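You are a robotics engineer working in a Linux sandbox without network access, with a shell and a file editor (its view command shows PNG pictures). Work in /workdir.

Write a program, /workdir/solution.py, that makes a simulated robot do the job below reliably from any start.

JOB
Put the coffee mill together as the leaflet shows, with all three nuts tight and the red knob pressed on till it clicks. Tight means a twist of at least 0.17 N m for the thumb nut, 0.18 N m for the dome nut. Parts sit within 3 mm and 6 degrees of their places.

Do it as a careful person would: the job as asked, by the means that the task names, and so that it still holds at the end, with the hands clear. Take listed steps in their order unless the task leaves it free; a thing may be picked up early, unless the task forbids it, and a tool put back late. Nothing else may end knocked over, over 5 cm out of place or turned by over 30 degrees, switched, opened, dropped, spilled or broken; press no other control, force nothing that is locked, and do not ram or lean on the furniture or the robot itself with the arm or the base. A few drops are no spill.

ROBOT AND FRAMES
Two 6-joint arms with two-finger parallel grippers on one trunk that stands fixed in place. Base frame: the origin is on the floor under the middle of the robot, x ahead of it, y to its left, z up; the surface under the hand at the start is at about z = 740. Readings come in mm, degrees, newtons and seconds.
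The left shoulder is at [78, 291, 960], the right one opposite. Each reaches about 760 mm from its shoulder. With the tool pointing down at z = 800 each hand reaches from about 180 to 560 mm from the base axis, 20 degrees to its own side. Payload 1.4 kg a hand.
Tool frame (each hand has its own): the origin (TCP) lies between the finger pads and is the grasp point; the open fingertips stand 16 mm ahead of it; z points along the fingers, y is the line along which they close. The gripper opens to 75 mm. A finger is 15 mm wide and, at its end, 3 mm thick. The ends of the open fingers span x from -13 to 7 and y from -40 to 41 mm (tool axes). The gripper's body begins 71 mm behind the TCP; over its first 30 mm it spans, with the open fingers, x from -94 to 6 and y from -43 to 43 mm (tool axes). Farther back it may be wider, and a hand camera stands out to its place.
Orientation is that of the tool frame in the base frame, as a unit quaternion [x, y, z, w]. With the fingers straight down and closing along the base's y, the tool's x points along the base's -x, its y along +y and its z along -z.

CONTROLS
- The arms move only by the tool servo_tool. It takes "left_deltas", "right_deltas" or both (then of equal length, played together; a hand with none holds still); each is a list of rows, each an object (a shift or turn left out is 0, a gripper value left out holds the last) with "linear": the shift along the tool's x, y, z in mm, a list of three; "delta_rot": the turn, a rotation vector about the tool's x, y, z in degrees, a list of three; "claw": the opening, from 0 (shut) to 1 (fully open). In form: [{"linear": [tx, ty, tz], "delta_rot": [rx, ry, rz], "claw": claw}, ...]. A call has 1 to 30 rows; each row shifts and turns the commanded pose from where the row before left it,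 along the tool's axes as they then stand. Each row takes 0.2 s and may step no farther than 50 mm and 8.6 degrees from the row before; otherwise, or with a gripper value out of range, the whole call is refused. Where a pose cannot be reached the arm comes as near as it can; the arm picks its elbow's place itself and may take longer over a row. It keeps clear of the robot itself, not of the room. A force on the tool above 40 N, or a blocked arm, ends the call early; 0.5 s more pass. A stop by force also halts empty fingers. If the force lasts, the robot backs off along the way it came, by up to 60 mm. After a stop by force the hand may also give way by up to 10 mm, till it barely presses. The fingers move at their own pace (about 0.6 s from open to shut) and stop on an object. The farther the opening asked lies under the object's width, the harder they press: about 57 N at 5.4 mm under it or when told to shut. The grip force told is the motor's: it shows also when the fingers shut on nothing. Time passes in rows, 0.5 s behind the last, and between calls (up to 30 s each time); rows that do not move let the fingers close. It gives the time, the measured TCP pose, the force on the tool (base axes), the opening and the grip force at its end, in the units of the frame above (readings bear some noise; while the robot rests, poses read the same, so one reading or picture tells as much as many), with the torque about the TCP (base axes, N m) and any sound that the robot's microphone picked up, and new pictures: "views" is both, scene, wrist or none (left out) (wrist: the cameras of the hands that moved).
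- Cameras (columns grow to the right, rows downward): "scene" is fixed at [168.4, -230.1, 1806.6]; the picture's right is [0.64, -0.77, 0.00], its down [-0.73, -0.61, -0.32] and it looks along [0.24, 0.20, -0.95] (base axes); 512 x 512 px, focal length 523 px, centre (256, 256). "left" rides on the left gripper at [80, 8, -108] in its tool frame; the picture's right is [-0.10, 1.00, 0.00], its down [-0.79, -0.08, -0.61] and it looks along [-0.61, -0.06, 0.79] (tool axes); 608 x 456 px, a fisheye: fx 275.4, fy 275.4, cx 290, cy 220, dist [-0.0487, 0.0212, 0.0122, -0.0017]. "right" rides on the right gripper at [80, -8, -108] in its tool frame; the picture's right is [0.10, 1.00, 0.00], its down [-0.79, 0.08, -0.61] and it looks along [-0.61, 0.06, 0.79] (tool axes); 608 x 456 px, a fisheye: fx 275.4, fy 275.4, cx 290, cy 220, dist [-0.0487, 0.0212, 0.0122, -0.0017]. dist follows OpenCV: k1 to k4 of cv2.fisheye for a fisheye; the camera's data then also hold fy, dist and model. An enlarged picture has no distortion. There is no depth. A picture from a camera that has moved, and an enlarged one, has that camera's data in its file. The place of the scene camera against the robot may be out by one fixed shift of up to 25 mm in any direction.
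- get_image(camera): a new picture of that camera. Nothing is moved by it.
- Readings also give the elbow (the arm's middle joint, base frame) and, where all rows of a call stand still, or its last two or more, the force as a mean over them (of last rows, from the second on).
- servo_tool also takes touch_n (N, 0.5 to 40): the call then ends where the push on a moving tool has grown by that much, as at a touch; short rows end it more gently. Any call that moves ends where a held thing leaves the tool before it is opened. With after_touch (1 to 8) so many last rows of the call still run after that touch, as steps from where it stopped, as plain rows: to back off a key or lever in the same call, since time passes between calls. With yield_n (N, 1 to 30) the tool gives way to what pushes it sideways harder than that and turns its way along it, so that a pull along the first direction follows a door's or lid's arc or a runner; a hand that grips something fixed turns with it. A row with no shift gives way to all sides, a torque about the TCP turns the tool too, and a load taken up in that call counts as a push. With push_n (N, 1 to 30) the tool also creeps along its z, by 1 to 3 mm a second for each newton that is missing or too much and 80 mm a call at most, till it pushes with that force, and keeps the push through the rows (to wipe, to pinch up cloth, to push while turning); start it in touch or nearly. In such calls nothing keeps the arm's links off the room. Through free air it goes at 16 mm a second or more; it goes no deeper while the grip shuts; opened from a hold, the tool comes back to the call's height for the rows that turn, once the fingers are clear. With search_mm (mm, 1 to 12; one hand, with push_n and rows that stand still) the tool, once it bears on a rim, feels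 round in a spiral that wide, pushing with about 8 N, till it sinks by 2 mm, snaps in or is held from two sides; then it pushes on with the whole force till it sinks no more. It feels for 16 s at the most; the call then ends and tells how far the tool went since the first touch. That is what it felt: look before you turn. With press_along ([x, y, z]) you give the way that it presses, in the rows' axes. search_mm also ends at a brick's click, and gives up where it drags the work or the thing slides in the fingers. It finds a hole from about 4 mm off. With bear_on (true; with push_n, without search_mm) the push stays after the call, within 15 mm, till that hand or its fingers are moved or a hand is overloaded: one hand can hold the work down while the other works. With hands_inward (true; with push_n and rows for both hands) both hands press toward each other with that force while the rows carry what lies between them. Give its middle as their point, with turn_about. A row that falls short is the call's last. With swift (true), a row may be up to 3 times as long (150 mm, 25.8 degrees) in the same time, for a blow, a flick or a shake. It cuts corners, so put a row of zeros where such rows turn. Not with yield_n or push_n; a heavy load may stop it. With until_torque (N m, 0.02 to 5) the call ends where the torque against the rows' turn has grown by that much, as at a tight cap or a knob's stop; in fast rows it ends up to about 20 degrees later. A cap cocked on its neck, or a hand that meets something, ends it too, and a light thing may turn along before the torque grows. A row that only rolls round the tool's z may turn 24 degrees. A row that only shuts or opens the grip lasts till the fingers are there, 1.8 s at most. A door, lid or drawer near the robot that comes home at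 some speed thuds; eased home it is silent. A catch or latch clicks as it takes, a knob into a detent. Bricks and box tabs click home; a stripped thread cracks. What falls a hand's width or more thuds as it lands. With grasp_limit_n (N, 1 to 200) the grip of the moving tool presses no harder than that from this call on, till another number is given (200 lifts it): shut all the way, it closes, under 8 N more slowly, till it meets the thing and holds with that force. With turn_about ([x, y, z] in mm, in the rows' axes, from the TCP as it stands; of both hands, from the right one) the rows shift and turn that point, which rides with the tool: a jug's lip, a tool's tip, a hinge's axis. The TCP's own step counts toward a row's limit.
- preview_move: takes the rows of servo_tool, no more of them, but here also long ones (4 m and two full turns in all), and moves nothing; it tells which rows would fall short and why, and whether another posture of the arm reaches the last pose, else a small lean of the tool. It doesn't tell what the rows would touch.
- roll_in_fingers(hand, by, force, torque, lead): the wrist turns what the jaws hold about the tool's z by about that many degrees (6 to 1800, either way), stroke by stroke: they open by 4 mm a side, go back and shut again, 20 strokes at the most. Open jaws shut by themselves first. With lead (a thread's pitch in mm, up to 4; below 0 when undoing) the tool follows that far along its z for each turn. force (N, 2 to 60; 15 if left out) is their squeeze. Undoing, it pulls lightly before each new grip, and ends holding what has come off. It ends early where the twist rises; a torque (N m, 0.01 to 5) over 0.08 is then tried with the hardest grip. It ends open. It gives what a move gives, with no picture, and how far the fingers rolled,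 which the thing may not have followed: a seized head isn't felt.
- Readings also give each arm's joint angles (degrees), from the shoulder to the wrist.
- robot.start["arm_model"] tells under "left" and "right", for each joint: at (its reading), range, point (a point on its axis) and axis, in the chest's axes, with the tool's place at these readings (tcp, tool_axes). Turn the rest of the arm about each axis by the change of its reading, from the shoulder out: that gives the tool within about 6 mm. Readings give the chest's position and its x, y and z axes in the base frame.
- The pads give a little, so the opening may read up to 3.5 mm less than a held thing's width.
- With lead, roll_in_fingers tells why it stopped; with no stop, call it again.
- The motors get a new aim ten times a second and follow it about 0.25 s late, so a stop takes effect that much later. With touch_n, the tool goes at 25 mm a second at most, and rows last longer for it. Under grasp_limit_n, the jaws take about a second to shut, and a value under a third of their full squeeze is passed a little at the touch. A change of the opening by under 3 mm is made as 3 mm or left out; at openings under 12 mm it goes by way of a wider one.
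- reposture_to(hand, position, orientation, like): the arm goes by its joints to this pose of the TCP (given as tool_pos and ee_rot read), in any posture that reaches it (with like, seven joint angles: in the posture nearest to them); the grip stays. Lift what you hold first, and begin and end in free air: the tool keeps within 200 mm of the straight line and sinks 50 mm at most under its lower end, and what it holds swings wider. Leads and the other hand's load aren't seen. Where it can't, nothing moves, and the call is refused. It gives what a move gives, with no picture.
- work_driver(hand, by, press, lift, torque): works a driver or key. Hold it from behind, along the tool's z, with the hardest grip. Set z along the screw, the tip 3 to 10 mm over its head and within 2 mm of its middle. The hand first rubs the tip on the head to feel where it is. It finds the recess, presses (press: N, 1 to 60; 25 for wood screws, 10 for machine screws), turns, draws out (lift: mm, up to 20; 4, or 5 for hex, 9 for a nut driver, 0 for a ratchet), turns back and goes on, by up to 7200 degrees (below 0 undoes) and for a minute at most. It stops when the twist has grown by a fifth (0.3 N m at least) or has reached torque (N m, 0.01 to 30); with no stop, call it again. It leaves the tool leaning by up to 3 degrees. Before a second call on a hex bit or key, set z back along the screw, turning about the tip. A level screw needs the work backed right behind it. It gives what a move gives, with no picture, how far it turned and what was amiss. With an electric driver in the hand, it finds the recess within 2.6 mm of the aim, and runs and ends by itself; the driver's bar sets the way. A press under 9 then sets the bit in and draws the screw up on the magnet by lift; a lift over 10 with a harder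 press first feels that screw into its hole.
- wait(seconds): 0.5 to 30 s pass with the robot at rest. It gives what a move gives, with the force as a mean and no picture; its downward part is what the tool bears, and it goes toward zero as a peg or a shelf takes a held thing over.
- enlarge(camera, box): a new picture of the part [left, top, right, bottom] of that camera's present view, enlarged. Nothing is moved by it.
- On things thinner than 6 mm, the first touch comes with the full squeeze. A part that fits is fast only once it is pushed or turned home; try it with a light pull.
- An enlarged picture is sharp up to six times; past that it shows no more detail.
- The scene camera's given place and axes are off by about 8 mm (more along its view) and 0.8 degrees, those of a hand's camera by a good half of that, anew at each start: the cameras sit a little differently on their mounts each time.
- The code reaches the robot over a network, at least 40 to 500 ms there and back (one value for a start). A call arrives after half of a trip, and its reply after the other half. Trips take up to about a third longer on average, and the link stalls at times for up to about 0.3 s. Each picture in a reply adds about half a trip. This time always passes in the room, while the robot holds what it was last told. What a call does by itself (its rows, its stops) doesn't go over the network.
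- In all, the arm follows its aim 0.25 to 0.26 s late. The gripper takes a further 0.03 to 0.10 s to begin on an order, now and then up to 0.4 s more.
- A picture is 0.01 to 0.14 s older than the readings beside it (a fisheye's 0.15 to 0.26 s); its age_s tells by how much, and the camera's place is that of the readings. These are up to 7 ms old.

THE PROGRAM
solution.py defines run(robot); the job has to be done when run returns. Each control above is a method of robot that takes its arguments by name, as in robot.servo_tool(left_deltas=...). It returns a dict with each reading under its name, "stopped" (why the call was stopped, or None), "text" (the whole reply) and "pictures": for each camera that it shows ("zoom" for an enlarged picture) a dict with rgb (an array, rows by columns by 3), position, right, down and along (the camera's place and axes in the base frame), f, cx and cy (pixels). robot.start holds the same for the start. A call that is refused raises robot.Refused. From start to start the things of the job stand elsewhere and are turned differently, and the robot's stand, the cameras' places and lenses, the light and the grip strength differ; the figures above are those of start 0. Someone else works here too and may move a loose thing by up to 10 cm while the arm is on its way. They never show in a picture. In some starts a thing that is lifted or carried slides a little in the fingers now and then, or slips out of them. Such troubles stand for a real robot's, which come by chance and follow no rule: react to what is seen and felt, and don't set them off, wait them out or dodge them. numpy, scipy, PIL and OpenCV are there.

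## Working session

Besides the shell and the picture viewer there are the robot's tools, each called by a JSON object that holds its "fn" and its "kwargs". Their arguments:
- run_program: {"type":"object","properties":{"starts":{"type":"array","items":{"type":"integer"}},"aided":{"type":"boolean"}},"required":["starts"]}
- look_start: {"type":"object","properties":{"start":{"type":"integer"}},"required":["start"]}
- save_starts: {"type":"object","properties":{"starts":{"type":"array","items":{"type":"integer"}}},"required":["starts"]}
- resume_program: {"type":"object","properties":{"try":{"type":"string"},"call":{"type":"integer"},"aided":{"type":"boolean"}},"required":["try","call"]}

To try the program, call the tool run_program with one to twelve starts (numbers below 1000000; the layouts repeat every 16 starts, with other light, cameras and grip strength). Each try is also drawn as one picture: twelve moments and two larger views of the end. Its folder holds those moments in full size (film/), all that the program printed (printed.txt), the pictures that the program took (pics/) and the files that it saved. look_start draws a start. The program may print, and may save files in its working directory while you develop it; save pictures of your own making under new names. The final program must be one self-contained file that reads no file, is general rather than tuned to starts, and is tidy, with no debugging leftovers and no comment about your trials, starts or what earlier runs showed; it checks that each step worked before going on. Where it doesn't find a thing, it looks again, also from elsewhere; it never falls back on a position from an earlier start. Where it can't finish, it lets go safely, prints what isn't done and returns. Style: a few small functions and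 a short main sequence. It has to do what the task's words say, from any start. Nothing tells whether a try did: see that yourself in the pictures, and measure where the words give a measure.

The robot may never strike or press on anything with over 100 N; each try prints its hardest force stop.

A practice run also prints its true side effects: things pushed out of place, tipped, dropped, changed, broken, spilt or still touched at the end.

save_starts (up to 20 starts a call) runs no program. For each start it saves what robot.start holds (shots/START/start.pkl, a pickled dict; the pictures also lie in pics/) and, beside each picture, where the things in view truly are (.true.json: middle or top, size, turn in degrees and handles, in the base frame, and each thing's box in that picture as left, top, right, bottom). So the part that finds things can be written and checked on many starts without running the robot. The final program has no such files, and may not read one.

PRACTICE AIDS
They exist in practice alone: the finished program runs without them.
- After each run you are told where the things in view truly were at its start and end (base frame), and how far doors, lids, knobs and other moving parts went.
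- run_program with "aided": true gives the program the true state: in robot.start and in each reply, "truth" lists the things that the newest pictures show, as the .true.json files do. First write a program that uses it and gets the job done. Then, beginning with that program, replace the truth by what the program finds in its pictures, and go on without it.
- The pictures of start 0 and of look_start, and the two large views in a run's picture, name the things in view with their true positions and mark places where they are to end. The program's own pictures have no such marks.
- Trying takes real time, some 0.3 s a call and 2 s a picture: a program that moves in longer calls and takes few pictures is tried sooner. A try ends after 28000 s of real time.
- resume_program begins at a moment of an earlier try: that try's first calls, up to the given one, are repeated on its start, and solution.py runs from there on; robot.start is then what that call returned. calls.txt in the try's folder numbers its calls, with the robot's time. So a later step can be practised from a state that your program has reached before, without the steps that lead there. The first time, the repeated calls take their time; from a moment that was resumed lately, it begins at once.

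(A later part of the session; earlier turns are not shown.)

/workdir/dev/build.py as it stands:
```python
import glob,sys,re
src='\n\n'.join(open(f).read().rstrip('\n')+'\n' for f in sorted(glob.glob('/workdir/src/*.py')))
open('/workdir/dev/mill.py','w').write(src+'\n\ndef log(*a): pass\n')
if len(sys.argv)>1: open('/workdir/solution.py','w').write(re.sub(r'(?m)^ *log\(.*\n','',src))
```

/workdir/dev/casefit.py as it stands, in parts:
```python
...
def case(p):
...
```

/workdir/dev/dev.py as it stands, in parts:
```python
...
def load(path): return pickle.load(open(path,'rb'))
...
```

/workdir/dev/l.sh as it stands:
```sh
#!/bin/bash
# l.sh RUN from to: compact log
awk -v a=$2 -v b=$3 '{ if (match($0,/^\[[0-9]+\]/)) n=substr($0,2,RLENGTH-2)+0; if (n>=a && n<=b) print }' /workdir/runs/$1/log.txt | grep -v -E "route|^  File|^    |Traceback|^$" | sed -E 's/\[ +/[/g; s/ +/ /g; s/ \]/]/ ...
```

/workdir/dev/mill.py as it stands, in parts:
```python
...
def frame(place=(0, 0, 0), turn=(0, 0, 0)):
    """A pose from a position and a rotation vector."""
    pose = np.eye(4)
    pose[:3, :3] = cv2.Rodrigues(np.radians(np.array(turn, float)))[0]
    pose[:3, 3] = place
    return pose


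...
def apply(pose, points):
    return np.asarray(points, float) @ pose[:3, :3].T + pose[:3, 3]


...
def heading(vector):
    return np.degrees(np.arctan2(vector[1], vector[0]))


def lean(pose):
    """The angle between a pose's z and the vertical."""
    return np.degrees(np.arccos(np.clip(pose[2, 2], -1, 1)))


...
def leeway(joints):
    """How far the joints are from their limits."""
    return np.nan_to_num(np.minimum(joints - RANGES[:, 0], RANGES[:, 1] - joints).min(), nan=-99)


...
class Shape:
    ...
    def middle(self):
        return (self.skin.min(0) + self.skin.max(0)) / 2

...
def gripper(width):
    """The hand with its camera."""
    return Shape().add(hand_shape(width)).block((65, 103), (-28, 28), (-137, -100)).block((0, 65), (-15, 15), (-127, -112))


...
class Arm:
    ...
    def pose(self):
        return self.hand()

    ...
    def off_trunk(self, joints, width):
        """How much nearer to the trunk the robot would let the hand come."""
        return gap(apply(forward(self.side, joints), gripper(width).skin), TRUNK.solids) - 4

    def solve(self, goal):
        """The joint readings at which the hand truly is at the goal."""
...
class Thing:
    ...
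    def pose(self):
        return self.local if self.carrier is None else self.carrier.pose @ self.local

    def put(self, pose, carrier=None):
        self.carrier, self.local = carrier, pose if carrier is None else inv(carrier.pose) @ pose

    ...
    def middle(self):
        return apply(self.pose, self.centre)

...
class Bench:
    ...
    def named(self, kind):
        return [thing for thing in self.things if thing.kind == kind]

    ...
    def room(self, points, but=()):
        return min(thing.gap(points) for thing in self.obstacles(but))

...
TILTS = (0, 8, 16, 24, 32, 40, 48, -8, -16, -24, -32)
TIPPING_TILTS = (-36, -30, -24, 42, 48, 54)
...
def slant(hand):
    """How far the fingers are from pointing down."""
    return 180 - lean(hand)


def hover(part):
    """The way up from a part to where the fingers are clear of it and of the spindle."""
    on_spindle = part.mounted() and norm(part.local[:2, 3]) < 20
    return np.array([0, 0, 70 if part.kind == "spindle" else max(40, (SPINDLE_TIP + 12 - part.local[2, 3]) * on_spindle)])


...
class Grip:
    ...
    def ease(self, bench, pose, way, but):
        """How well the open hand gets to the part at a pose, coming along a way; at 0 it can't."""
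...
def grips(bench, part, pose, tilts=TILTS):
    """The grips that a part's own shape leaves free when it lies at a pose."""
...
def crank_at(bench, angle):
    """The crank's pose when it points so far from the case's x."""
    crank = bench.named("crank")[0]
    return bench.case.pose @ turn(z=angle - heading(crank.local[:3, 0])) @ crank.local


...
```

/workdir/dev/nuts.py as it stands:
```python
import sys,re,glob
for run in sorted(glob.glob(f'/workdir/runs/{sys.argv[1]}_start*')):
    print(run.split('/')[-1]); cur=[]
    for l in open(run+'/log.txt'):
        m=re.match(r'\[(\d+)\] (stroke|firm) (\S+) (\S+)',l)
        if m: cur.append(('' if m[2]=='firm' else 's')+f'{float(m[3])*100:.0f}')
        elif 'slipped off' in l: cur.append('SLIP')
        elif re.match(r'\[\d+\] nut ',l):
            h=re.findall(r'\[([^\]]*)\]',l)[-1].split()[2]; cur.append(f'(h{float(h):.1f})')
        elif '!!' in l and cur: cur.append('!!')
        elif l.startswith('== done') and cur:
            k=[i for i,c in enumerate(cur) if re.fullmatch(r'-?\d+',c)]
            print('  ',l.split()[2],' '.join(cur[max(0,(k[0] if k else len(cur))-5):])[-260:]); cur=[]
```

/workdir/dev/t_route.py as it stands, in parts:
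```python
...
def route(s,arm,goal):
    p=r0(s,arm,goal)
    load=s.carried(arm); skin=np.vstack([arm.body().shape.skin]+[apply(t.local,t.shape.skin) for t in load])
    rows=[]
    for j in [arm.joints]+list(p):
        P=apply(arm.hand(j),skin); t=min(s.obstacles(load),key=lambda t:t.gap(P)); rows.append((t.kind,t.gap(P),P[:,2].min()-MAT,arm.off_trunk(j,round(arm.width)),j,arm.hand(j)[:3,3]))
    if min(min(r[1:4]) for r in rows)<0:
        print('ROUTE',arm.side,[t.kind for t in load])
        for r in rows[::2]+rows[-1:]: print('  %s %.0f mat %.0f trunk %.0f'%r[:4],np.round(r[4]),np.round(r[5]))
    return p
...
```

```bash
cd /workdir/dev; for r in ../runs/038_start*; do echo $r; grep "!!" $r/log.txt | cut -c1-220; done; python nuts.py 038
```

```text
../runs/038_start32
[121] !! the thumb nut is not where it was <assemble insert_drawer stand_case carry pick_up take approach locate>
[821] !! the right arm was held up: stopped in row 6 (right hand): the held thing left the tool; the commanded pose is now the measured one <assemble screw_dome_nut __init__ __init__ travel follow send>
[942] !! the right hand has caught on something <assemble screw_dome_nut finish tighten settle>
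[1014] !! the right hand has caught on something <assemble screw_dome_nut finish tighten settle>
[1019] !! the right arm can't reach there <free_hands withdraw move follow>
[1216] !! the knob is not where it was <assemble mount_knob __init__ fetch pick_up take approach locate>
../runs/038_start33
[293] !! the ring burr does not go in <assemble <lambda> mount enter>
[744] !! the lid does not go in <assemble mount enter>
../runs/038_start34
[829] !! the left arm was held up: stopped in row 1 (right hand): the held thing left the tool; the commanded pose is now the measured one <assemble screw_dome_nut finish turn_to follow send>
[944] !! the knob is not on the mill <assemble mount_knob leave see>
../runs/038_start37
[630] !! the lid is not on the mill <assemble mount leave see>
[674] !! the collar is not on the mill <assemble mount leave see>
../runs/038_start39
[806] !! the left arm was held up: stopped in row 1 (right hand): the held thing left the tool; the commanded pose is now the measured one <assemble screw_dome_nut finish turn_to follow send>
../runs/038_start40
[227] !! the ring burr is not where it was <assemble <lambda> mount __init__ fetch pick_up take approach locate>
[964] !! the right arm was held up: stopped in row 1 (right hand): the held thing left the tool; the commanded pose is now the measured one <assemble mount_knob __init__ fetch carry set_down travel follow send>
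../runs/038_start41
[929] !! the knob lies where no grip serves <assemble mount_knob __init__ fetch carry>
[958] !! the knob lies where no grip serves <assemble mount_knob __init__ fetch carry>
[987] !! the knob lies where no grip serves <assemble mount_knob __init__ fetch carry>
[1016] !! the knob lies where no grip serves <assemble mount_knob __init__ fetch carry>
[1045] !! the knob lies where no grip serves <assemble mount_knob __init__ fetch carry>
[1074] !! the knob lies where no grip serves <assemble mount_knob __init__ fetch carry>
../runs/038_start42
[722] !! the dome nut is not where it was <assemble screw_dome_nut __init__ __init__ fetch carry set_down locate>
[875] !! the right arm was held up: stopped in row 3 (right hand): the force on the tool passed its limit at 40 N (the readings are from after the stop); the commanded pose is now the measured one <assemble mount_knob __
[963] !! the knob is not on the mill <assemble mount_knob press_knob approach locate see>
[989] !! the knob is not on the mill <assemble mount_knob watch see>
[1000] !! the knob is not on the mill <assemble mount_knob watch see>
../runs/038_start43
[471] !! the case is not where it was <assemble screw_thumb_nut finish see_nut find see_mill>
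[509] !! the case is not where it was <assemble screw_thumb_nut finish see_nut find see_mill>
[1001] !! the right arm was held up: out of reach <assemble mount_knob turn_crank watch_crank watch travel follow send>
../runs/038_start44
[300] !! the ring burr does not go in <assemble <lambda> mount enter>
[665] !! the lid is not where it was <assemble mount __init__ fetch pick_up take approach locate>
[741] !! the lid does not go in <assemble mount enter>
../runs/038_start45
[245] !! the left arm can't reach there <assemble <lambda> mount __init__ fetch pick_up take approach settle move follow>
[257] !! the left arm can't reach there <assemble <lambda> mount __init__ fetch pick_up take approach move follow>
[596] !! the left arm can't reach there <assemble mount_bush mount __init__ fetch pick_up take approach move follow>
[904] !! the knob is not where it was <assemble mount_knob __init__ fetch pick_up take approach locate>
../runs/038_start47
[975] !! the knob is not where it was <assemble mount_knob __init__ fetch pick_up take approach locate>
[1012] !! the knob is not where it was <assemble mount_knob __init__ fetch pick_up take approach locate>
038_start32
   thumb (h0.1) s13 s16 s16 (h0.3) 21 21 37 40 (h0.3)
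   thumb (h1.5) s10 s8 s11 (h1.6) 23 30 33 34 (h0.7)
   dome !! !! (h-0.9) SLIP (h-0.3) 11 11 16 33 17 13 15 43 16 24 8 1 3 -2 3 (h0.5) -6 9 1 -2 4 -1 -1 7 3 5 2 0 6 7 9 (h-0.6) 4 0 1 1 -2 6 0 4 1 1 -2 30 35 34 54 (h-0.4)
038_start33
   thumb (h0.3) s12 s15 SLIP (h1.6) 46 49 18 53 (h0.8)
   thumb s8 s21 (h0.6) s20 (h0.7) 23 22 27 30 (h0.7)
   dome (h0.1) s11 s16 s17 (h-0.7) 17 33 64 21 (h-0.4)
038_start34
   thumb s14 (h2.0) s11 s21 (h2.5) 23 44 49 22 (h0.7)
   thumb s5 (h0.1) s15 s19 (h-0.0) 21 25 24 36 (h0.6)
   dome (h0.4) s7 s14 s14 (h0.1) 47 52 28 59 !! (h-0.3) s17 s16 (h0.2) 27 53 65 31 (h0.2)
038_start37
   thumb s3 (h1.2) s24 s26 (h1.1) 28 42 61 28 (h0.7)
   thumb s-1 s0 s14 (h-0.7) (h-0.6) 30 29 33 36 (h0.9)
   dome (h0.9) s12 s12 SLIP (h0.4) 30 -3 4 3 2 1 -3 1 -2 6 1 -5 -3 3 -2 (h0.8) 3 3 1 4 3 3 2 9 20 35 60 34 (h0.2)
038_start39
   thumb (h-0.1) s8 s5 s4 (h0.0) 41 46 20 51 (h0.7)
   thumb s8 s17 (h0.9) s15 (h1.1) 27 31 31 33 (h0.1)
   dome s5 (h0.2) s8 s7 (h-0.4) 19 18 30 52 !! (h-0.5) s7 s0 (h-0.3) 21 17 39 23 23 41 (h0.0)
038_start40
   thumb s13 (h1.2) s13 s23 (h1.1) 39 23 (h1.0) 46 45 (h1.3)
   thumb s10 s4 s9 s23 (h0.2) 16 20 24 26 27 27 (h0.5)
   dome (h0.8) s12 s13 SLIP (h0.4) 36 23 19 28 (h0.1)
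038_start41
   thumb (h1.1) s12 s18 s16 (h0.8) 23 54 44 15 (h0.4)
   thumb s5 (h1.1) s0 SLIP (h2.1) 5 -3 -1 -2 -4 10 4 (h2.0) 7 9 11 18 17 23 8 (h2.3) 16 19 23 17 18 27 24 (h2.4) 26 31 (h1.5)
   dome (h1.6) s8 s16 s19 (h0.2) 19 54 55 27 (h-0.3)
038_start42
   thumb s11 s9 s7 (h0.9) (h0.9) 44 34 29 55 (h0.6)
   thumb s-1 s10 s19 s23 (h1.0) 17 25 24 25 26 24 (h0.8) 28 (h1.0)
   dome (h0.3) s7 s15 s13 (h-0.3) 43 34 64 (h-0.3)
038_start43
   thumb s14 s15 (h1.3) s16 (h1.0) 21 45 55 43 !! (h0.4) s17 s13 (h0.2) 26 46 48 33 !! (h0.3) s14 s15 s11 (h0.2) 16 56 45 32 (h0.9)
   thumb s3 s4 s17 s16 (h1.3) 17 21 16 22 (h1.2) 19 27 32 23 (h0.2)
   dome (h0.5) s7 s15 s19 (h-0.1) 43 72 SLIP (h-0.7) 34 (h1.5)
038_start44
   thumb s5 s21 (h-0.0) s24 (h-0.0) 30 49 30 20 (h0.4)
   thumb s3 (h1.2) s2 SLIP (h0.7) 17 10 10 18 36 34 29 (h0.6)
   dome s-1 (h0.5) s11 s15 (h-0.6) 24 49 26 40 (h0.0)
038_start45
   thumb (h0.2) s9 s16 s18 (h-0.0) 37 47 29 41 (h0.7)
   thumb s-1 s12 (h1.3) s19 (h1.1) 18 21 20 22 24 (h1.1) 22 26 24 29 (h-0.2)
   dome s14 s13 s4 (h-0.5) (h-1.6) 37 32 50 (h-0.5)
038_start47
   thumb s9 s12 s12 (h0.6) (h0.8) 35 37 51 (h0.6)
   thumb (h0.3) s-2 s14 s16 (h0.1) 16 18 19 23 27 20 28 (h0.6) 29 (h1.0)
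   dome (h0.4) s8 s4 SLIP (h-0.1) 35 22 27 SLIP (h-0.1)
```

```bash
cd /workdir/dev; W=170 ./l.sh 038_start41 900 1154; cat ../src/h_finding.py
```

```text
[905] refit mill #289 0.84 d[3 1.2 0.6 0.1 0.1 -0.4] at [295.9 38.6 740.6] lean 0.2
[905] base crank #290 0.88 d[-0.4 -3.5 5.7 0.4 -7.8 -5.7] at [295.7 38.4 912.3] lean 0.2 [0.83 0.11 -0.25 -0 0.02 -5.73] -3.957616151749539
[905] crank -3.96 3.96
[909] refit mill #291 0.87 d[-0.2 0.2 -1.3 0.2 0.1 0.1] at [296.4 38.9 739.2] lean 0.3
[909] base crank #292 0.84 d[-0.6 0.2 0.2 0 -0 0] at [295.8 39 911.2] lean 0.3 [0.24 0.34 -0.03 0 -0.02 0.05] -3.907746668149222
[929] refit mill #293 0.89 d[0.3 -0.6 1.4 -0.1 -0.3 0] at [295.6 38.2 740.6] lean 0.4
[929] base crank #294 0.88 d[0.6 -0.5 -0.3 0 0 -0.3] at [295.1 38.5 912.3] lean 0.4 [0.86 0.09 -0.31 0 0.02 -0.34] -0.3356273003490225
[929] crank -0.34 0.34
Held up: the knob lies where no grip serves.
[929] !! the knob lies where no grip serves <assemble mount_knob __init__ fetch carry>
[936] case case #295 0.89 d[-1 1 0.2 0.2 -0.3 -0.1] at [296.8 38.9 740.2] lean 0.3
[956] inspected knob #296 0.90 d[-0 -0 -0 0 -0 -0] at [281 -122.9 750.2] lean 78.0 [297.5 -110 740]
[956] knob 0.9 [293.43 -110.42 753.93] 77.99
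[958] refit mill #297 0.86 d[-0.2 0.2 0.2 0.2 0.2 0.1] at [297.2 39.4 740.3] lean 0.4
[958] base crank #298 0.91 d[-0.3 -0.4 0.5 0 -0 -0.5] at [296.2 39 912.5] lean 0.4 [0.55 0.09 0.15 0.02 0 -0.54] -0.8803789810547376
[958] crank -0.88 0.88
Held up: the knob lies where no grip serves.
[958] !! the knob lies where no grip serves <assemble mount_knob __init__ fetch carry>
[966] case case #299 0.89 d[-1.4 -2.4 0 -0 0.2 -0.2] at [294.8 41 740] lean 0.2
[985] inspected knob #300 0.90 d[0 0 0 -0 0 0] at [280.5 -122.4 750.2] lean 78.0 [300 -105 740]
[985] knob 0.9 [292.94 -109.94 753.93] 78.03
[987] refit mill #301 0.80 d[3.2 1.6 -1.1 -0 -0.4 0.1] at [296.4 37.3 738.9] lean 0.2
[987] base crank #302 0.88 d[-0.1 -0 -0.7 -0 0 0.4] at [296.3 37.4 910.4] lean 0.2 [0.48 -0.24 -0.52 0.02 0.02 0.45] -0.43362981127880573
[987] crank -0.43 0.43
Held up: the knob lies where no grip serves.
[987] !! the knob lies where no grip serves <assemble mount_knob __init__ fetch carry>
[994] case case #303 0.88 d[-2.2 -0.2 -0.2 -0 -0.3 0] at [296.2 39.2 739.8] lean 0.3
[1014] inspected knob #304 0.90 d[-0 -0 0 0 0 -0] at [280.2 -122.6 750.1] lean 78.0 [297.5 -107.5 740]
[1014] knob 0.9 [292.56 -110.03 753.87] 78.03
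[1016] refit mill #305 0.86 d[0.4 0.2 0.3 0.3 0.1 0.1] at [296.7 38.9 740.1] lean 0.3
[1016] base crank #306 0.91 d[0.1 -0 0.7 0 -0 -0.4] at [296 38.9 912.3] lean 0.3 [0.56 0.05 0.12 0.02 0.01 -0.45] -0.8835795542380924
[1016] crank -0.88 0.88
Held up: the knob lies where no grip serves.
[1016] !! the knob lies where no grip serves <assemble mount_knob __init__ fetch carry>
[1024] case case #307 0.89 d[-2.9 -1.1 0 -0.1 0.2 -0] at [295.6 41.9 740] lean 0.2
[1043] inspected knob #308 0.88 d[0 0 -0 0 0 -0] at [280.8 -122.2 750.1] lean 78.0 [297.5 -105 740]
[1043] knob 0.88 [293.21 -109.75 753.88] 77.96
[1045] refit mill #309 0.80 d[3.2 -0.1 -0.8 0 -0.3 0.1] at [295.5 38.4 739.3] lean 0.1
[1045] base crank #310 0.89 d[-0.1 0 -0.6 -0 0 0.5] at [295.3 38.1 910.8] lean 0.1 [0.49 -0.25 -0.5 0.02 0.02 0.47] -0.4168888485633662
[1045] crank -0.42 0.42
Held up: the knob lies where no grip serves.
[1045] !! the knob lies where no grip serves <assemble mount_knob __init__ fetch carry>
[1052] case case #311 0.87 d[-0.9 0.8 0.1 0 -0.2 -0.2] at [296.3 39.1 740.1] lean 0.2
[1072] inspected knob #312 0.88 d[-0 0 0 0 -0 -0] at [280.5 -122.7 750.3] lean 78.1 [300 -105 740]
[1072] knob 0.88 [292.88 -110.24 754.06] 78.07
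[1074] refit mill #313 0.86 d[0.1 0.2 0 0.2 0.1 0.1] at [296.8 39.1 740.1] lean 0.3
[1074] base crank #314 0.91 d[0.1 -0 0.6 0 -0 -0.5] at [296 38.9 912.3] lean 0.3 [0.57 0.07 0.14 0.02 0.01 -0.49] -0.9061188938000121
[1074] crank -0.91 0.91
Held up: the knob lies where no grip serves.
[1074] !! the knob lies where no grip serves <assemble mount_knob __init__ fetch carry>
[1082] case case #315 0.88 d[-2.7 -1.4 0.1 -0 0.2 -0.2] at [295.4 42.1 740.1] lean 0.2
[1101] inspected knob #316 0.90 d[-0 0 -0 -0 0 0] at [280.6 -122.5 750.4] lean 78.0 [300 -107.5 740]
[1101] knob 0.9 [292.99 -109.99 754.14] 78.01
[1103] refit mill #317 0.81 d[3.6 0.3 -1.3 -0 -0.5 0.1] at [295.6 37.9 738.8] lean 0.2
[1103] base crank #318 0.88 d[-0.1 -0 -0.6 -0 0 0.4] at [295.6 38 910.4] lean 0.2 [0.46 -0.25 -0.46 0.02 0.02 0.43] -0.4803732914525249
[1103] crank -0.48 0.48
[1103] carry knob left 0.0 0.01 [304.97 -111.59 749.07] 78.0
[1109] locate knob #319 0.79 d[-0.3 0.4 2 -0.2 0.5 0.1] at [282.2 -121.5 751.1] lean 77.8
[1112] locate knob #320 0.67 d[0.2 -0.2 -0.7 -0.1 -0.2 -0] at [281.6 -121.7 750.8] lean 77.7
[1115] shut knob 26.2 [-0.04 -0.9 0.09 0.52 -0.43 -0.19]
[1117] slipped knob #321 0.70 d[0.8 -0.4 -1.1 3.5 0.5 0] at [279.5 -120.8 768.4] lean 81.1
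[1117] refit knob #322 0.78 d[0.6 1.6 0.6 -1.1 0.4 -0] at [280.7 -119.7 769.3] lean 76.5
[1120] refit knob #323 0.84 d[0.1 0.7 1.1 -0.5 0.1 -0] at [303.7 -111.8 774.3] lean 77.9
[1126] locate knob #324 0.82 d[-3.4 1.6 -0.7 0 -0.7 -0.1] at [304.2 -114.8 750.5] lean 78.0
[1126] carry knob right 24.0 54.02 [305 -115 740] 0.0
[1132] locate knob #325 0.81 d[0.8 3.5 2.3 0.1 -0.5 -0.1] at [305.6 -113.8 754.5] lean 78.2
[1135] locate knob #326 0.80 d[0.6 -0.1 0.4 0.1 0.2 0] at [305.9 -113.3 754.5] lean 78.2
[1139] shut knob 26.0 [0.38 0.29 -0.08 -0.15 -0.54 -0.47]
[1141] slipped knob #327 0.76 d[0.4 0.2 -1.3 6.5 0.6 -0] at [305 -112.6 774.1] lean 84.7
[1141] refit knob #328 0.78 d[0.3 1 -0.5 -0.4 0 -0] at [306 -112.4 772.9] lean 77.9
[1144] refit knob #329 0.82 d[0.2 0.6 0.1 1.1 0.2 0] at [299 -117.6 760.4] lean 1.8
[1154] locate knob #330 0.79 d[-1.9 -3.5 -0.3 -0.1 0 -0] at [308.2 -112.6 739.7] lean 0.1
[1154] fetch knob left 8.0 (np.float64(0.92), np.float64(0.81))
# ---------------------------------------------------------------- what lies where

POSTS = ((0, 330), (35, 330), (70, 330), (40, 200))
CELL = 2.5
GRID = np.dstack(np.meshgrid(np.arange(120, 820, CELL), np.arange(-600, 600, CELL), [MAT + 3], indexing="ij"))
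# kind: half the width of its footprint, its tint against the mat's, the leans at which it can rest
LOOKS = {
    "drawer": (46, (-0.3, 0.13), (0, 90, -90, 180)), "hopper": (29, (-0.45, 0.18), (0, 77, 180)),
    "crank": (10, (-0.14, -0.16), (0, 90, -90, 180)), "lid": (33, (-0.7, 0.32), (0, 148, 180)),
    "ring burr": (20, (-0.04, -0.07), (0, 90, 180)), "spindle": (14, (-0.08, -0.01), (0, 96)),
    "knob": (13, (-1.07, -0.04), (78, 0, 180)), "collar": (16, (-0.13, -0.14), (0, 90)),
    "thumb nut": (12, (-0.35, 0.63), (0, 90, 180)), "dome nut": (12, (-0.08, -0.05), (0, 90, 165)),
    "bush": (9, (-0.15, -0.07), (0, 90, 180)), "block": (30, (-0.35, 0.25), (0,)),
}
ODDS = {"dome nut": 0.08, "bush": -0.15}  # a standing dome nut shows few clear edges, a bush many
PERIODS = {"drawer": 360, "crank": 360, "hopper": 180, "ring burr": 180, "block": 90}


def disc(diameter):
    return cv2.getStructuringElement(cv2.MORPH_ELLIPSE, (int(diameter) | 1,) * 2)


def depth_of(mask):
    """How far each cell lies inside a mask, in mm."""
    return CELL * cv2.distanceTransform(mask.astype(np.uint8), cv2.DIST_L2, 5)


def cells(points):
    index = np.round((points[..., :2] - GRID[0, 0, :2]) / CELL).astype(int).clip(0, np.array(GRID.shape[:2]) - 1)
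    return index[..., 0], index[..., 1]


def footprint(clouds, margin=0):
    """The cells within a margin of the ground that these clouds of points span."""
    mask = np.zeros(GRID.shape[:2], np.uint8)
    for points in clouds:
        cv2.fillConvexPoly(mask, cv2.convexHull(np.column_stack(cells(points)[::-1]).astype(np.int32)), 1)
    return depth_of(mask == 0) <= margin


def ground_tint(views, zone):
    """The commonest tint in a zone."""
    tints = np.vstack([view.tints(GRID[zone][::7]) for view in views])
    some = tints[::len(tints) // 200 + 1]
    return some[(norm(some[:, None] - some, axis=2) < 0.04).sum(0).argmax()]


def looks_bare(view, ground):
    """The cells where a picture shows nothing but smooth ground of this tint."""
    slope = np.hypot(*(cv2.Sobel(view.vivid.mean(2), -1, *way) for way in ((1, 0), (0, 1))))
    bare = ((norm(tint(view.vivid) - ground, axis=2) < 0.075) & (slope < 0.19)).astype(np.uint8)
    bare = cv2.morphologyEx(bare, cv2.MORPH_OPEN, disc(11 if view.dist is None else 5))
    return cv2.remap(bare, view.project(GRID).astype(np.float32), None, cv2.INTER_NEAREST) > 0


def bare_votes(bench, views):
    """In how many of the pictures each cell shows the bare mat."""
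    around = abs(norm(GRID - bench.case.pose[:3, 3], axis=2) - 150) < 40
    for arm in bench.arms:
        arm.mat_tint = ground_tint([view for view in views if view.arm is arm], around)
    return np.sum([looks_bare(view, view.arm.mat_tint) for view in views], 0, np.uint8)


def leaflet(bare):
    """The leaning sheet behind which no mat shows."""
    options = []
    for yaw in range(-30, 31, 2):
        points = apply(turn(z=-yaw), GRID[bare & (depth_of(bare) < 4)])
        for y in range(-600, 600, 5):
            front = np.sort(points[abs(points[:, 1] - y) < 205, 0])[-8:-7]
            options += [turn(z=yaw) @ shift(x, y, MAT) for x in front]
    sides = np.percentile(GRID[bare][:, 1], (3, 97)) + (150, -150)
    pose = min((pose for pose in options if sides[0] < pose[1, 3] < sides[1]), key=lambda pose: pose[0, 3])
    return Thing("leaflet", pose, Shape().solid([(x, y, z) for x, z in ((0, 0), (-4, 8), (130, 268), (195, 0))
                                                 for y in (-215, 215)]))


def note_surroundings(bench, views, bare):
    """Notes the mat's bounds, the leaflet, the trunk's edge and that things may lie beside the mat."""
    rows, columns = (np.flatnonzero(bare.sum(axis) > 25)[[0, -1]] for axis in (1, 0))
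    bench.bounds = GRID[rows, columns, :2]
    kerb = Shape().block((100, 800), (-150, 150), (0, 50))
    bench.things += [leaflet(bare), Thing("kerb", on_mat(0, bench.bounds[1, 1] + 165), kerb)]
    bench.trunk.put(best(fit(views, SLAB_EDGE, shift(x), within((9, 0.1, 0.1), 0.01), 4) for x in range(-30, 31, 10))[0])
    log("surroundings", bench.bounds.ravel(), bench.things[-2].pose[:2, 3], bench.trunk.pose[0, 3])


def spots(taken, zone):
    """The widest places of the footprints."""
    depth = cv2.GaussianBlur(depth_of(cv2.morphologyEx(taken.astype(np.uint8), cv2.MORPH_CLOSE, disc(3))), (0, 0), 1)
    peaks = zone & (depth >= cv2.dilate(depth, disc(9))) & (depth > 6) & (depth < 65)
    found = []
    for half, x, y in sorted(zip(depth[peaks], *GRID[peaks].T[:2]), reverse=True):
        if all(np.hypot(x - place[0], y - place[1]) > max(size, 15) for place, size in found):
            found.append((np.array([x, y, MAT]), half))
    return [place for place, _ in found]


def resting(kind, place, yaw=0, tip=0):
    """The pose of a part that lies with its middle over a place, tipped by so much."""
    pose = turn(z=yaw) @ turn(x=tip) @ frame(-SHAPES[kind].middle())
    return frame(place) @ shift(z=-apply(pose, SHAPES[kind].skin)[:, 2].min()) @ pose


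def guesses(kind, place, tip):
    period = PERIODS.get(kind, 360 if tip % 180 else 1)
    step = np.clip(400 / SHAPES[kind].radius(), 6, 20) if period > 1 else 1
    return [resting(kind, place, yaw, tip) for yaw in np.arange(0, period, step)]


def lying(pose, height=1.5):
    """What is known of a thing that lies on a level surface: its height and its lean."""
    return within((15, 15, height), (0.6, 0.6, 20), inv(pose))


def slid(view, shape, guess, reach, slack, others):
    """Sweeps a guess over the picture, keeping its height."""
    score, pose = view.sweep(shape, guess, reach, slack, others)
    sight = apply(pose, shape.middle()) - view.camera[:3, 3]
    return score, frame(sight / sight[2] * (guess[2, 3] - pose[2, 3])) @ pose


def likeness(view, kind, pose, others):
    """How well the colours inside a part's outline suit it."""
    shape, eye = SHAPES[kind], view.camera[:3, 3]
    points = apply(pose, shape.middle() + 0.9 * (shape.skin - shape.middle()))
    tints = view.tints(points[~hidden(points, eye, others + view.screens)]) - view.arm.mat_tint
    if len(tints) < 0.3 * len(points):
        return -1
    return -0.8 * max(0, norm(np.median(tints, axis=0) - LOOKS[kind][1]) - 0.12)


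def fit_lying(view, shape, guess, reach, others, height=1.5):
    """Fits a lying part near a guess; gives its pose and the share of its edges that were found."""
    swept = guess
    for _ in range(3):
        swept = slid(view, shape, swept, reach, 0.8, others)[1]
    return best(fit([view], shape, pose, lying(pose, height), 1.2, others) for pose in (swept, guess))


def recognise(view, place, kind, tips, reach, others):
    """Fits a kind of part near a place; gives the best score and the thing."""
    shape, results = SHAPES[kind], []
    reach = max(reach, shape.radius() - LOOKS[kind][0] + 10)
    for tip in tips:
        swept = sorted((slid(view, shape, guess, reach, 1.5, others) for guess in guesses(kind, place, tip)),
                       key=lambda result: -result[0])
        for _, pose in swept[:4]:
            pose, found = fit_lying(view, shape, fit([view], shape, pose, lying(pose), 2.5, others)[0], 14, others)
            odds = ODDS.get(kind, 0) if tip == tips[0] else -0.04
            results.append((found + likeness(view, kind, pose, others) + odds, Thing(kind, pose)))
    return max(results, key=lambda result: result[0])


def missing(bench):
    return {kind for kind in LOOKS if len(bench.named(kind)) < max(1, KIT.count(kind))}


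def inspect(bench, place, reach, tipped):
    """Looks closely at a place, twice if in doubt, and notes the missing thing that lies there."""
    kerbs, kinds, scores = bench.named("kerb"), missing(bench), []
    for aside, radius, reach in ((0, 70 + reach, reach), (40, 75, 10)):
        view, others = bench.watch(place, radius, aside=aside), bench.solids(kerbs)
        sightings = [recognise(view, place, kind, LOOKS[kind][2][:3 * tipped + 1], reach, others) for kind in kinds]
        sightings = [(score, thing) for score, thing in sightings if score > 0.45 and bench.case.gap(thing.skin()) > -5
                     and bench.room((thing.skin() + thing.middle()) / 2, kerbs) > 0]
        if not sightings:
            return
        score, thing = max(sightings, key=lambda sighting: sighting[0])
        log("inspected", thing, view, thing.pose, score, others, place)
        if score > (1.2 - scores[0] if scores else 0.75):
            log("found", thing.kind, score, thing.middle(), lean(thing.pose))
            return bench.things.append(thing)
        kinds, scores = [thing.kind for _, thing in sightings], [score]
        place = np.r_[thing.middle()[:2], place[2]]


def hiding_places(bench, unknown, near):
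    """Where a part may be that shows no footprint of its own, the nearest places first."""
    share = cv2.blur((unknown & bench.inside((0, -150))).astype(np.float32), (21, 21))[20::20, ::20]
    places = [place - (0, 0, 3) for place in GRID[20::20, ::20][share > 0.1] if bench.room(place[None], bench.named("kerb")) > 6]
    places += [*apply(bench.case.pose, [(45, -45, TOP), (-45, 45, TOP)])]
    return sorted(places, key=lambda place: norm(place[:2] - near[:2]) + 2 * abs(place[1] - place[1].clip(*bench.bounds[:, 1])))


def survey(bench, near=None):
    """Looks over the whole mat, and finds the parts that are not known or not where they were."""
    views = []
    for arm, post in product(bench.arms, POSTS):
        bench.travel(arm, lookout(arm, *post))
        views.append(arm.look())
    votes = bare_votes(bench, views)
    bare = votes > 0
    if bench.bounds is None:
        note_surroundings(bench, views, bare)
    for part in bench.loose():
        if bare[cells(part.skin())].mean() > 0.7:
            bench.things.remove(part)

    def unknown(clear, margin):
        return ~clear & ~footprint([thing.skin() for thing in bench.things if thing.kind in SHAPES], margin)

    def search(places, reach, tipped):
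        for place in places:
            if missing(bench) - ({"block"} if tipped else set()) and bench.room(place[None] + (0, 0, 2), bench.named("kerb")) > 6:
                inspect(bench, place, reach, tipped)

    for clear, margin in ((bare, 4), (votes > 0.35 * cv2.dilate(votes, disc(15)), 25)):
        places = spots(unknown(clear, margin), bench.inside(5))
        search(sorted(places, key=lambda place: place[1] > bench.case.pose[1, 3]), 25, near is not None)
    search(hiding_places(bench, unknown(bare, 4), bench.case.middle() if near is None else near)[:30], 40, True)
```

```bash
cd /workdir/dev; cat ../src/c_parts.py; ls ../runs/038_start41; head -c 1500 ../runs/038_start41/calls.txt
```

```text
# ---------------------------------------------------------------- the parts (origin: middle of the foot)

TOP = 100.0
FRONT = Shape(3).line((-44.2, -62, 12), (-44.2, -62, 54), (44.2, -62, 54), (44.2, -62, 12))
FRONT.add(Shape(3).square((-25, 25), (64.4, 80.7), 0), frame((0, -62.1, 0), (90, 0, 0)))


def case_shape():
    """The drawer's opening faces -y."""
    case = Shape(4).block((-70, 70), (-70, 70), (0, 11)).square((-70, 70), (-70, 70), 11)
    case.box((-62, 62), (-62, 62), (12, 88.5)).box((-66.8, 66.8), (-66.8, 66.8), (88.5, TOP)).add(FRONT)
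    half = Shape(2).ring(39.8, TOP, arc=(0, 180)).ring(21.7, TOP, arc=(18, 162))
    half.line((22, -5.45, TOP), (26.8, -5.45, TOP), (26.8, 5.45, TOP), (22, 5.45, TOP))
    half.add(Shape(2).turned((2.45, TOP), (2.45, 111)), shift(48, 48))
    return case.add(half).add(half, turn(z=180))


def drawer_shape():
    """The origin lies on the back of the front panel; the box runs along +y."""
    drawer = Shape(3).box((-47.5, 47.5), (-7.6, 0), (0, 45)).block((-43.1, 43.1), (0, 103), (0, 5))
    drawer.block((-43.1, -38.2), (0, 103), (0, 38)).block((38.2, 43.1), (0, 103), (0, 38)).block((-40, 40), (100.5, 105.6), (0, 38))
    for z in (0, 38.2):
        drawer.line((-43.1, 0, z), (-43.1, 99, z)).line((43.1, 0, z), (43.1, 99, z)).line((-38, 105.6, z), (38, 105.6, z))
    drawer.line((-38.2, 0, 38.2), (-38.2, 100.5, 38.2), (38.2, 100.5, 38.2), (38.2, 0, 38.2))
    pull = Shape().turned((5, 0), (5, 9)).turned((8.9, 10.1), (8.9, 18.1)).ring(8.9, 10.1).ring(7.9, 19.1)
    return drawer.add(pull, frame((0, -7.6, 24.5), (90, 0, 0)))


def spindle_shape():
    spindle = Shape().turned((4, 0), (4, 10), outline=False).turned((15.25, 11.1), (15.25, 15), (7.35, 33.4))
    spindle.ring(15.25, 11.1).ring(7.35, 33.4).turned((5, 33.4), (5, 93)).ring(5, 93)
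    return spindle.box((-3.3, 3.3), (-3.3, 3.3), (93, 103.6)).turned((3, 103.6), (3, 112)).ring(2, 112.8)


SQUARE = Shape(0.5).box((-3.3, 3.3), (-3.3, 3.3), (93, 103.6))


def ring_shape():
    ring = Shape(1).turned((20.8, 0.5), (20.8, 21.5)).ring(20.8, 0.4).ring(20.8, 22).ring(17.5, 22)
    return ring.box((20, 25.65), (-4.1, 4.1), (0, 8.9)).box((-25.65, -20), (-4.1, 4.1), (0, 8.9))


def hopper_shape():
    hopper = Shape(2).turned((25.15, 0), (25.15, 16.3)).turned((25.15, 16.3), (33, 34.3), (33, 41))
    hopper.ring(25.15, 2.5).ring(33, 46).ring(30.35, 46).ring(11.05, 41.5).ring(7.35, 41.5)
    ear = Shape(2).block((23, 60), (-8.9, 8.9), (0, 2.5)).turned((11.85, 0), (11.85, 2.5), x=67.9, outline=False)
    for z in (0, 2.5):
        ear.ring(11.85, z, 67.9, (-125, 125)).line((24, 8.9, z), (58, 8.9, z)).line((24, -8.9, z), (58, -8.9, z))
    return hopper.add(ear.ring(3.4, 2.5, 67.9)).add(ear, turn(z=180))


def crank_shape():
    crank = Shape().turned((10.8, 0), (10.8, 11.6)).ring(10.8, 0.6).ring(10.8, 11.6)
    crank.square((-3.63, 3.63), (-3.63, 3.63), 11.6).turned((9.8, 0), (9.8, 8.2), x=82).ring(9.8, 0.6, 82).ring(9.8, 8.2, 82)
    crank.turned((3, 8.2), (3, 24.5), x=82).ring(2, 25.6, 82).block((8, 74), (-5.85, 5.85), (0, 7.2))
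    for y, z in ((y, z) for y in (-5.85, 5.85) for z in (0.6, 7.2)):
        crank.line((10, y, z), (72, y, z))
    return crank


@cache
def hand_shape(width):
    """The gripper in its tool frame; only the fingers have edges."""
    finger = Shape().solid([(x, width / 2 + y, z) for z, back, thick in ((16, -6, 2.5), (-7, -26, 7), (-30, -46, 15.5))
                            for x in (6.5, back) for y in ((6.5 - x) / 30, thick)])
    finger.solid([(x, width / 2 + y, z) for z, back, thick in ((-30, -46, 15.5), (-43, -62, 20), (-57, -95, 24), (-70, -95, 24))
                  for x in (6.5, back) for y in (0, thick)])
    for line in (((6.5, 2.8, 14.5), (6.5, 7.28, -10.44), (6.5, 15.41, -30)), ((-8.88, 0, 14), (-37.42, 1.22, -20)),
                 ((6.5, 0.6, 16), (6.5, 1.8, 16))):
        finger.line(*(np.array(line) + (0, width / 2, 0)))
    hand = Shape().add(finger).add(finger, np.diag([1., -1, 1, 1])).block((-95, 6.5), (-45, 45), (-100, -70))
    return hand.block((-120, 0), (-45, 45), (-200, -100))


@cache
def gripper(width):
    """The hand with its camera."""
    return Shape().add(hand_shape(width)).block((65, 103), (-28, 28), (-137, -100)).block((0, 65), (-15, 15), (-127, -112))


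KIT = ("drawer", "spindle", "ring burr", "hopper", "thumb nut", "thumb nut", "bush", "lid", "collar", "crank", "dome nut", "knob")
SLAB_EDGE = Shape(5).block((150, 163), (-220, 220), (845, 857)).line((163, -220, 857), (163, 220, 857))
POST = Shape().turned((85, 860), (85, 1020), outline=False)
TRUNK = Shape().block((-100, 163), (-500, 500), (815, 860)).add(POST, shift(60, 300)).add(POST, shift(60, -300))
SHAPES = {
    "case": case_shape(), "drawer": drawer_shape(), "spindle": spindle_shape(), "ring burr": ring_shape(),
    "hopper": hopper_shape(), "crank": crank_shape(), "block": Shape(2).box((-30, 30), (-30, 30), (0, 20)).ring(4.5, 20),
    "thumb nut": Shape(1).turned((6.95, 0), (6.95, 4.4)).turned((12.15, 4.4), (12.15, 13))
    .ring(6.95, 0).ring(12.15, 4.5).ring(11.5, 14).ring(2.8, 14),
    "bush": Shape(1).turned((7.1, 0), (7.1, 8.5)).turned((10.45, 8.5), (10.45, 26.9))
    .ring(7.1, 0.2).ring(10.45, 8.5).ring(10.45, 27).ring(5.3, 27),
    "lid": Shape().turned((33.9, 0.2), (33.9, 2), (14.9, 5), outline=False).turned((14.9, 5), (14.9, 13.5))
    .ring(33.9, 0.2).ring(33.9, 2).ring(14.9, 5).ring(14.45, 14).ring(11.05, 14),
    "collar": Shape(1).turned((16.95, 0.7), (16.95, 8), outline=False).ring(16.95, 0.7).ring(16.07, 9).ring(5.43, 9),
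    "dome nut": Shape(1, 0.35).turned((11.3, 0), (12.66, 1.06), (12.79, 10)).ring(12.66, 1.06).ring(12.79, 10).ring(3.3, 0)
    .rounded((12.76, 10), (9.65, 15.5), (5.5, 17.2), (0.5, 17.7)),
    "knob": Shape(1).turned((9.6, 0), (9.6, 17.4)).ring(9.6, 0).ring(9.6, 17.4).ring(4.5, 0)
    .rounded((9.65, 17.4), (13.6, 23.3), (13.6, 31.15), (9.7, 34.5), (3, 36)),
}
0.pkl
1.pkl
10.pkl
11.pkl
12.pkl
2.pkl
3.pkl
4.pkl
5.pkl
6.pkl
7.pkl
8.pkl
9.pkl
calls.txt
film
film.png
joints.txt
log.txt
pics
printed.txt
solution.py
v
1 3.0 s servo_tool
2 5.7 s servo_tool
3 7.1 s servo_tool
4 7.3 s get_image
5 10.0 s servo_tool
6 10.2 s get_image
7 13.1 s servo_tool
8 13.2 s get_image
9 17.4 s servo_tool
10 19.7 s servo_tool
11 19.8 s get_image
12 22.5 s servo_tool
13 22.7 s get_image
14 25.6 s servo_tool
15 25.8 s get_image
16 29.9 s servo_tool
17 38.5 s servo_tool
18 38.7 s enlarge
19 43.0 s servo_tool
20 43.2 s enlarge
21 48.3 s servo_tool
22 48.4 s enlarge
23 53.0 s servo_tool
24 53.1 s enlarge
25 58.2 s servo_tool
26 58.3 s enlarge
27 63.4 s servo_tool
28 63.5 s enlarge
29 67.9 s servo_tool
30 68.1 s enlarge
31 74.3 s servo_tool
32 78.4 s servo_tool
33 78.5 s enlarge
34 83.0 s servo_tool
35 83.1 s enlarge
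36 88.2 s servo_tool
37 88.3 s enlarge
38 95.9 s servo_tool
39 96.1 s enlarge
40 101.3 s servo_tool
41 110.0 s servo_tool
42 110.2 s get_image
43 113.3 s servo_tool
44 113.5 s get_image
45 116.6 s servo_tool
46 116.8 s get_image
47 119.7 s servo_tool
48 119.9 s get_image
49 124.5 s servo_tool
50 127.0 s servo_tool
51 127.1 s get_image
52 130.2 s servo_tool
53 130.4 s get_image
54 133.5 s servo_tool
55 133.7 s get_image
56 136.6 s servo_tool
57 136.8 s get_image
58 142.6 s servo_tool
59 142.8 s enlarge
60 150.9 s servo_tool
61 151.0 s enlarge
62 159.3 s servo_tool
63 159.5 s enlarge
64 167.8 s servo_tool
65 168.0 s enlarge
66 175.4 s servo_tool
67 175.6 s enlarge
68 183.2 s servo_tool
69 183.3 s enlarge
70 192.2 s servo_tool
71 195.9 s servo_tool
72 196.0 s enlarge
73 204.4 s servo_tool
74 204.6 s enl
```

```bash
cd /workdir/dev; cat > t_knob.py <<'EOF'
from dev import *
n,b=load('/workdir/runs/038_start41/11.pkl')
k=b.named('knob')[0]
print(k.pose, lean(k.pose), k.middle())
print(b.case.pose[:3,3], heading(b.case.pose[:3,0]), b.trunk.pose[0,3])
for t in b.things: print(t.kind, t.pose[:3,3].round(), t.carrier and t.carrier.kind)
cr=b.named('crank')[0]; cr.put(crank_at(b,0),b.case)
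for tl in (TILTS,TIPPING_TILTS):
    gs=list(grips(b,k,k.pose,tl))
    for g in gs:
        h=k.pose@g.pose
        j=g.arm.solve(h)
        but=[k]
        hands=[frame(hover(k)*s)@h for s in (0,.4,1)]
        skin=gripper(g.opening).skin
        print(g.arm.side, 'slant %.0f'%slant(h),'head %.0f'%heading(h[:3,0]), 'leeway %.0f'%leeway(j), j.round(), 'room %.0f'%min(b.room(apply(x,skin),but) for x in hands), 'trunk %.0f'%g.arm.off_trunk(j,g.opening) if not np.isnan(j).any() else '', 'ease %.2f'%g.ease(b,k.pose,hover(k),but))
    print()
EOF
python t_knob.py
```

```text
[[  -0.71   -0.15    0.69  281.82]
 [   0.71   -0.15    0.69 -122.63]
 [   0.      0.98    0.21  749.16]
 [   0.      0.      0.      1.  ]] 77.62230343363221 [ 294.27 -110.21  753.02]
[294.55  41.5  739.99] -90.52753086849545 3.4369178804936382
case [295.  42. 740.] None
trunk [ 3. -0.  0.] None
leaflet [610.  31. 740.] None
kerb [  0. 525. 740.] None
block [ 544. -113.  743.] None
spindle [294.  42. 819.] case
crank [294.  43. 912.] case
thumb nut [247.  90. 844.] case
thumb nut [342.  -6. 843.] case
dome nut [294.  43. 924.] case
drawer [232.  41. 752.] case
lid [294.  43. 886.] case
hopper [295.  42. 840.] case
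ring burr [294.  42. 830.] case
knob [ 282. -123.  749.] None
collar [294.  42. 901.] case
bush [295.  42. 874.] case
left slant 0 head -135 leeway 17 [-57.  53.  77.  46.   1. 101.] room -12 trunk 24 ease 0.00
right slant 0 head -135 leeway 43 [ 37.  37. 110.  38.   1.   5.] room -12 trunk 42 ease 0.00
left slant 8 head -135 leeway 14 [-60.  54.  73.  50.   9. 104.] room -6 trunk 11 ease 0.00
right slant 8 head -135 leeway 43 [ 37.  31. 120.  27.   2.   5.] room -6 trunk 30 ease 0.00
left slant 16 head -135 leeway 11 [-63.  56.  69.  55.  16. 107.] room -3 trunk -1 ease 0.00
right slant 16 head -135 leeway 44 [ 36.  26. 129.  15.   3.   5.] room -3 trunk 16 ease 0.00
left slant 24 head -135 leeway 7 [-66.  60.  63.  61.  24. 111.] room -2 trunk -13 ease 0.00
right slant 24 head -135 leeway 37 [ 36.  22. 138.   2.   4.   5.] room -2 trunk 5 ease 0.00
left slant 32 head -135 leeway 2 [-68.  64.  55.  69.  30. 116.] room -3 trunk -18 ease 0.00
right slant 32 head -135 leeway 28 [ 35.  19. 147. -12.   5.   5.] room -3 trunk -5 ease 0.00
left slant 40 head -135 leeway -3 [-71.  71.  44.  79.  37. 121.] room -9 trunk -13 ease 0.00
right slant 40 head -135 leeway 20 [ 34.  19. 155. -28.   6.   5.] room -9 trunk 0 ease 0.00
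left slant 48 head -135 leeway -99 [nan nan nan nan nan nan] room -7  ease 0.00
right slant 48 head -135 leeway 13 [ 34.  24. 162. -48.   8.   5.] room -7 trunk 8 ease 0.00
left slant 8 head -135 leeway 20 [-54.  53.  79.  43.  -7.  98.] room -16 trunk 36 ease 0.00
right slant 8 head -135 leeway 38 [ 38.  43. 100.  50.   0.   5.] room -16 trunk 56 ease 0.00
left slant 16 head -135 leeway 23 [-51.  54.  80.  41. -15.  95.] room -17 trunk 48 ease 0.00
right slant 16 head -135 leeway 27 [38. 51. 89. 61. -0.  4.] room -17 trunk 70 ease 0.00
left slant 24 head -135 leeway 26 [-48.  56.  80.  39. -23.  92.] room -17 trunk 61 ease 0.00
right slant 24 head -135 leeway 15 [38. 58. 78. 73. -1.  4.] room -17 trunk 86 ease 0.00
left slant 32 head -135 leeway 28 [-46.  58.  80.  39. -31.  90.] room -17 trunk 74 ease 0.00
right slant 32 head -135 leeway 3 [38. 67. 65. 85. -2.  4.] room -17 trunk 103 ease 0.00
left slant 0 head 45 leeway 13 [-67.  58.  67.  51.   1. -69.] room 6 trunk 1 ease 0.00
right slant 0 head 45 leeway -55 [  35.   24.  134.   28.    1. -173.] room 6 trunk 18 ease 0.00
left slant 8 head 45 leeway 15 [-65.  55.  72.  47.  -7. -71.] room -0 trunk 16 ease 0.00
right slant 8 head 45 leeway -56 [  36.   28.  125.   41.   -0. -174.] room -0 trunk 31 ease 0.00
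left slant 16 head 45 leeway 18 [-62.  53.  76.  43. -15. -74.] room -3 trunk 29 ease 0.00
right slant 16 head 45 leeway -56 [  37.   33.  115.   53.   -1. -174.] room -3 trunk 46 ease 0.00
left slant 24 head 45 leeway 21 [-59.  52.  79.  40. -23. -76.] room -5 trunk 41 ease 0.00
right slant 24 head 45 leeway -57 [  37.   40.  106.   64.   -2. -175.] room -5 trunk 62 ease 0.00
left slant 32 head 45 leeway 24 [-56.  51.  81.  38. -31. -79.] room -2 trunk 51 ease 0.00
right slant 32 head 45 leeway -58 [  37.   47.   95.   76.   -2. -176.] room -2 trunk 74 ease 0.00
left slant 40 head 45 leeway 27 [-53.  52.  82.  37. -39. -82.] room -5 trunk 64 ease 0.00
right slant 40 head 45 leeway -58 [  38.   54.   84.   87.   -3. -176.] room -5 trunk 87 ease 0.00
left slant 48 head 45 leeway 30 [-50.  54.  82.  37. -47. -85.] room -7 trunk 76 ease 0.00
right slant 48 head 45 leeway -59 [  38.   63.   71.   99.   -3. -177.] room -7 trunk 101 ease 0.00
left slant 8 head 45 leeway 10 [-70.  62.  60.  56.   8. -66.] room 6 trunk -14 ease 0.00
right slant 8 head 45 leeway -55 [  35.   21.  143.   15.    2. -173.] room 6 trunk 7 ease 0.00
left slant 16 head 45 leeway 8 [-72.  68.  52.  63.  15. -63.] room -6 trunk -24 ease 0.00
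right slant 16 head 45 leeway -54 [  34.   19.  151.   -0.    3. -172.] room -6 trunk -5 ease 0.00
left slant 24 head 45 leeway 5 [-75.  75.  41.  72.  22. -60.] room -17 trunk -25 ease 0.00
right slant 24 head 45 leeway -54 [  33.   22.  158.  -18.    5. -172.] room -17 trunk -17 ease 0.00
left slant 32 head 45 leeway -99 [nan nan nan nan nan nan] room -21  ease 0.00
right slant 32 head 45 leeway -54 [  32.   28.  164.  -38.    6. -172.] room -21 trunk -24 ease 0.00

left slant 36 head -135 leeway 30 [-45.  60.  79.  39. -35.  88.] room -18 trunk 81 ease 0.00
right slant 36 head -135 leeway -3 [39. 72. 58. 91. -2.  3.] room -18 trunk 112 ease 0.00
left slant 30 head -135 leeway 28 [-47.  57.  80.  39. -29.  90.] room -18 trunk 71 ease 0.00
right slant 30 head -135 leeway 6 [38. 65. 68. 82. -2.  4.] room -18 trunk 99 ease 0.00
left slant 24 head -135 leeway 26 [-48.  56.  80.  39. -23.  92.] room -17 trunk 61 ease 0.00
right slant 24 head -135 leeway 15 [38. 58. 78. 73. -1.  4.] room -17 trunk 86 ease 0.00
left slant 42 head -135 leeway -99 [nan nan nan nan nan nan] room -11  ease 0.00
right slant 42 head -135 leeway 19 [ 34.  20. 156. -33.   7.   5.] room -11 trunk 0 ease 0.00
left slant 48 head -135 leeway -99 [nan nan nan nan nan nan] room -7  ease 0.00
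right slant 48 head -135 leeway 13 [ 34.  24. 162. -48.   8.   5.] room -7 trunk 8 ease 0.00
left slant 54 head -135 leeway -99 [nan nan nan nan nan nan] room -3  ease 0.00
right slant 54 head -135 leeway 9 [ 33.  30. 166. -65.   9.   4.] room -3 trunk 2 ease 0.00
left slant 36 head 45 leeway -99 [nan nan nan nan nan nan] room -21  ease 0.00
right slant 36 head 45 leeway -54 [  32.   34.  166.  -50.    7. -172.] room -21 trunk -25 ease 0.00
left slant 30 head 45 leeway 4 [-76.  84.  26.  81.  27. -57.] room -22 trunk -26 ease 0.00
right slant 30 head 45 leeway -54 [  32.   26.  163.  -33.    6. -172.] room -22 trunk -23 ease 0.00
left slant 24 head 45 leeway 5 [-75.  75.  41.  72.  22. -60.] room -17 trunk -25 ease 0.00
right slant 24 head 45 leeway -54 [  33.   22.  158.  -18.    5. -172.] room -17 trunk -17 ease 0.00
left slant 42 head 45 leeway 28 [-52.  52.  82.  37. -41. -83.] room -4 trunk 67 ease 0.00
right slant 42 head 45 leeway -58 [  38.   56.   81.   90.   -3. -176.] room -4 trunk 90 ease 0.00
left slant 48 head 45 leeway 30 [-50.  54.  82.  37. -47. -85.] room -7 trunk 76 ease 0.00
right slant 48 head 45 leeway -59 [  38.   63.   71.   99.   -3. -177.] room -7 trunk 101 ease 0.00
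left slant 54 head 45 leeway 30 [-48.  56.  81.  38. -53. -88.] room -15 trunk 84 ease 0.00
right slant 54 head 45 leeway -59 [  38.   70.   61.  109.   -3. -177.] room -15 trunk 111 ease 0.00
```

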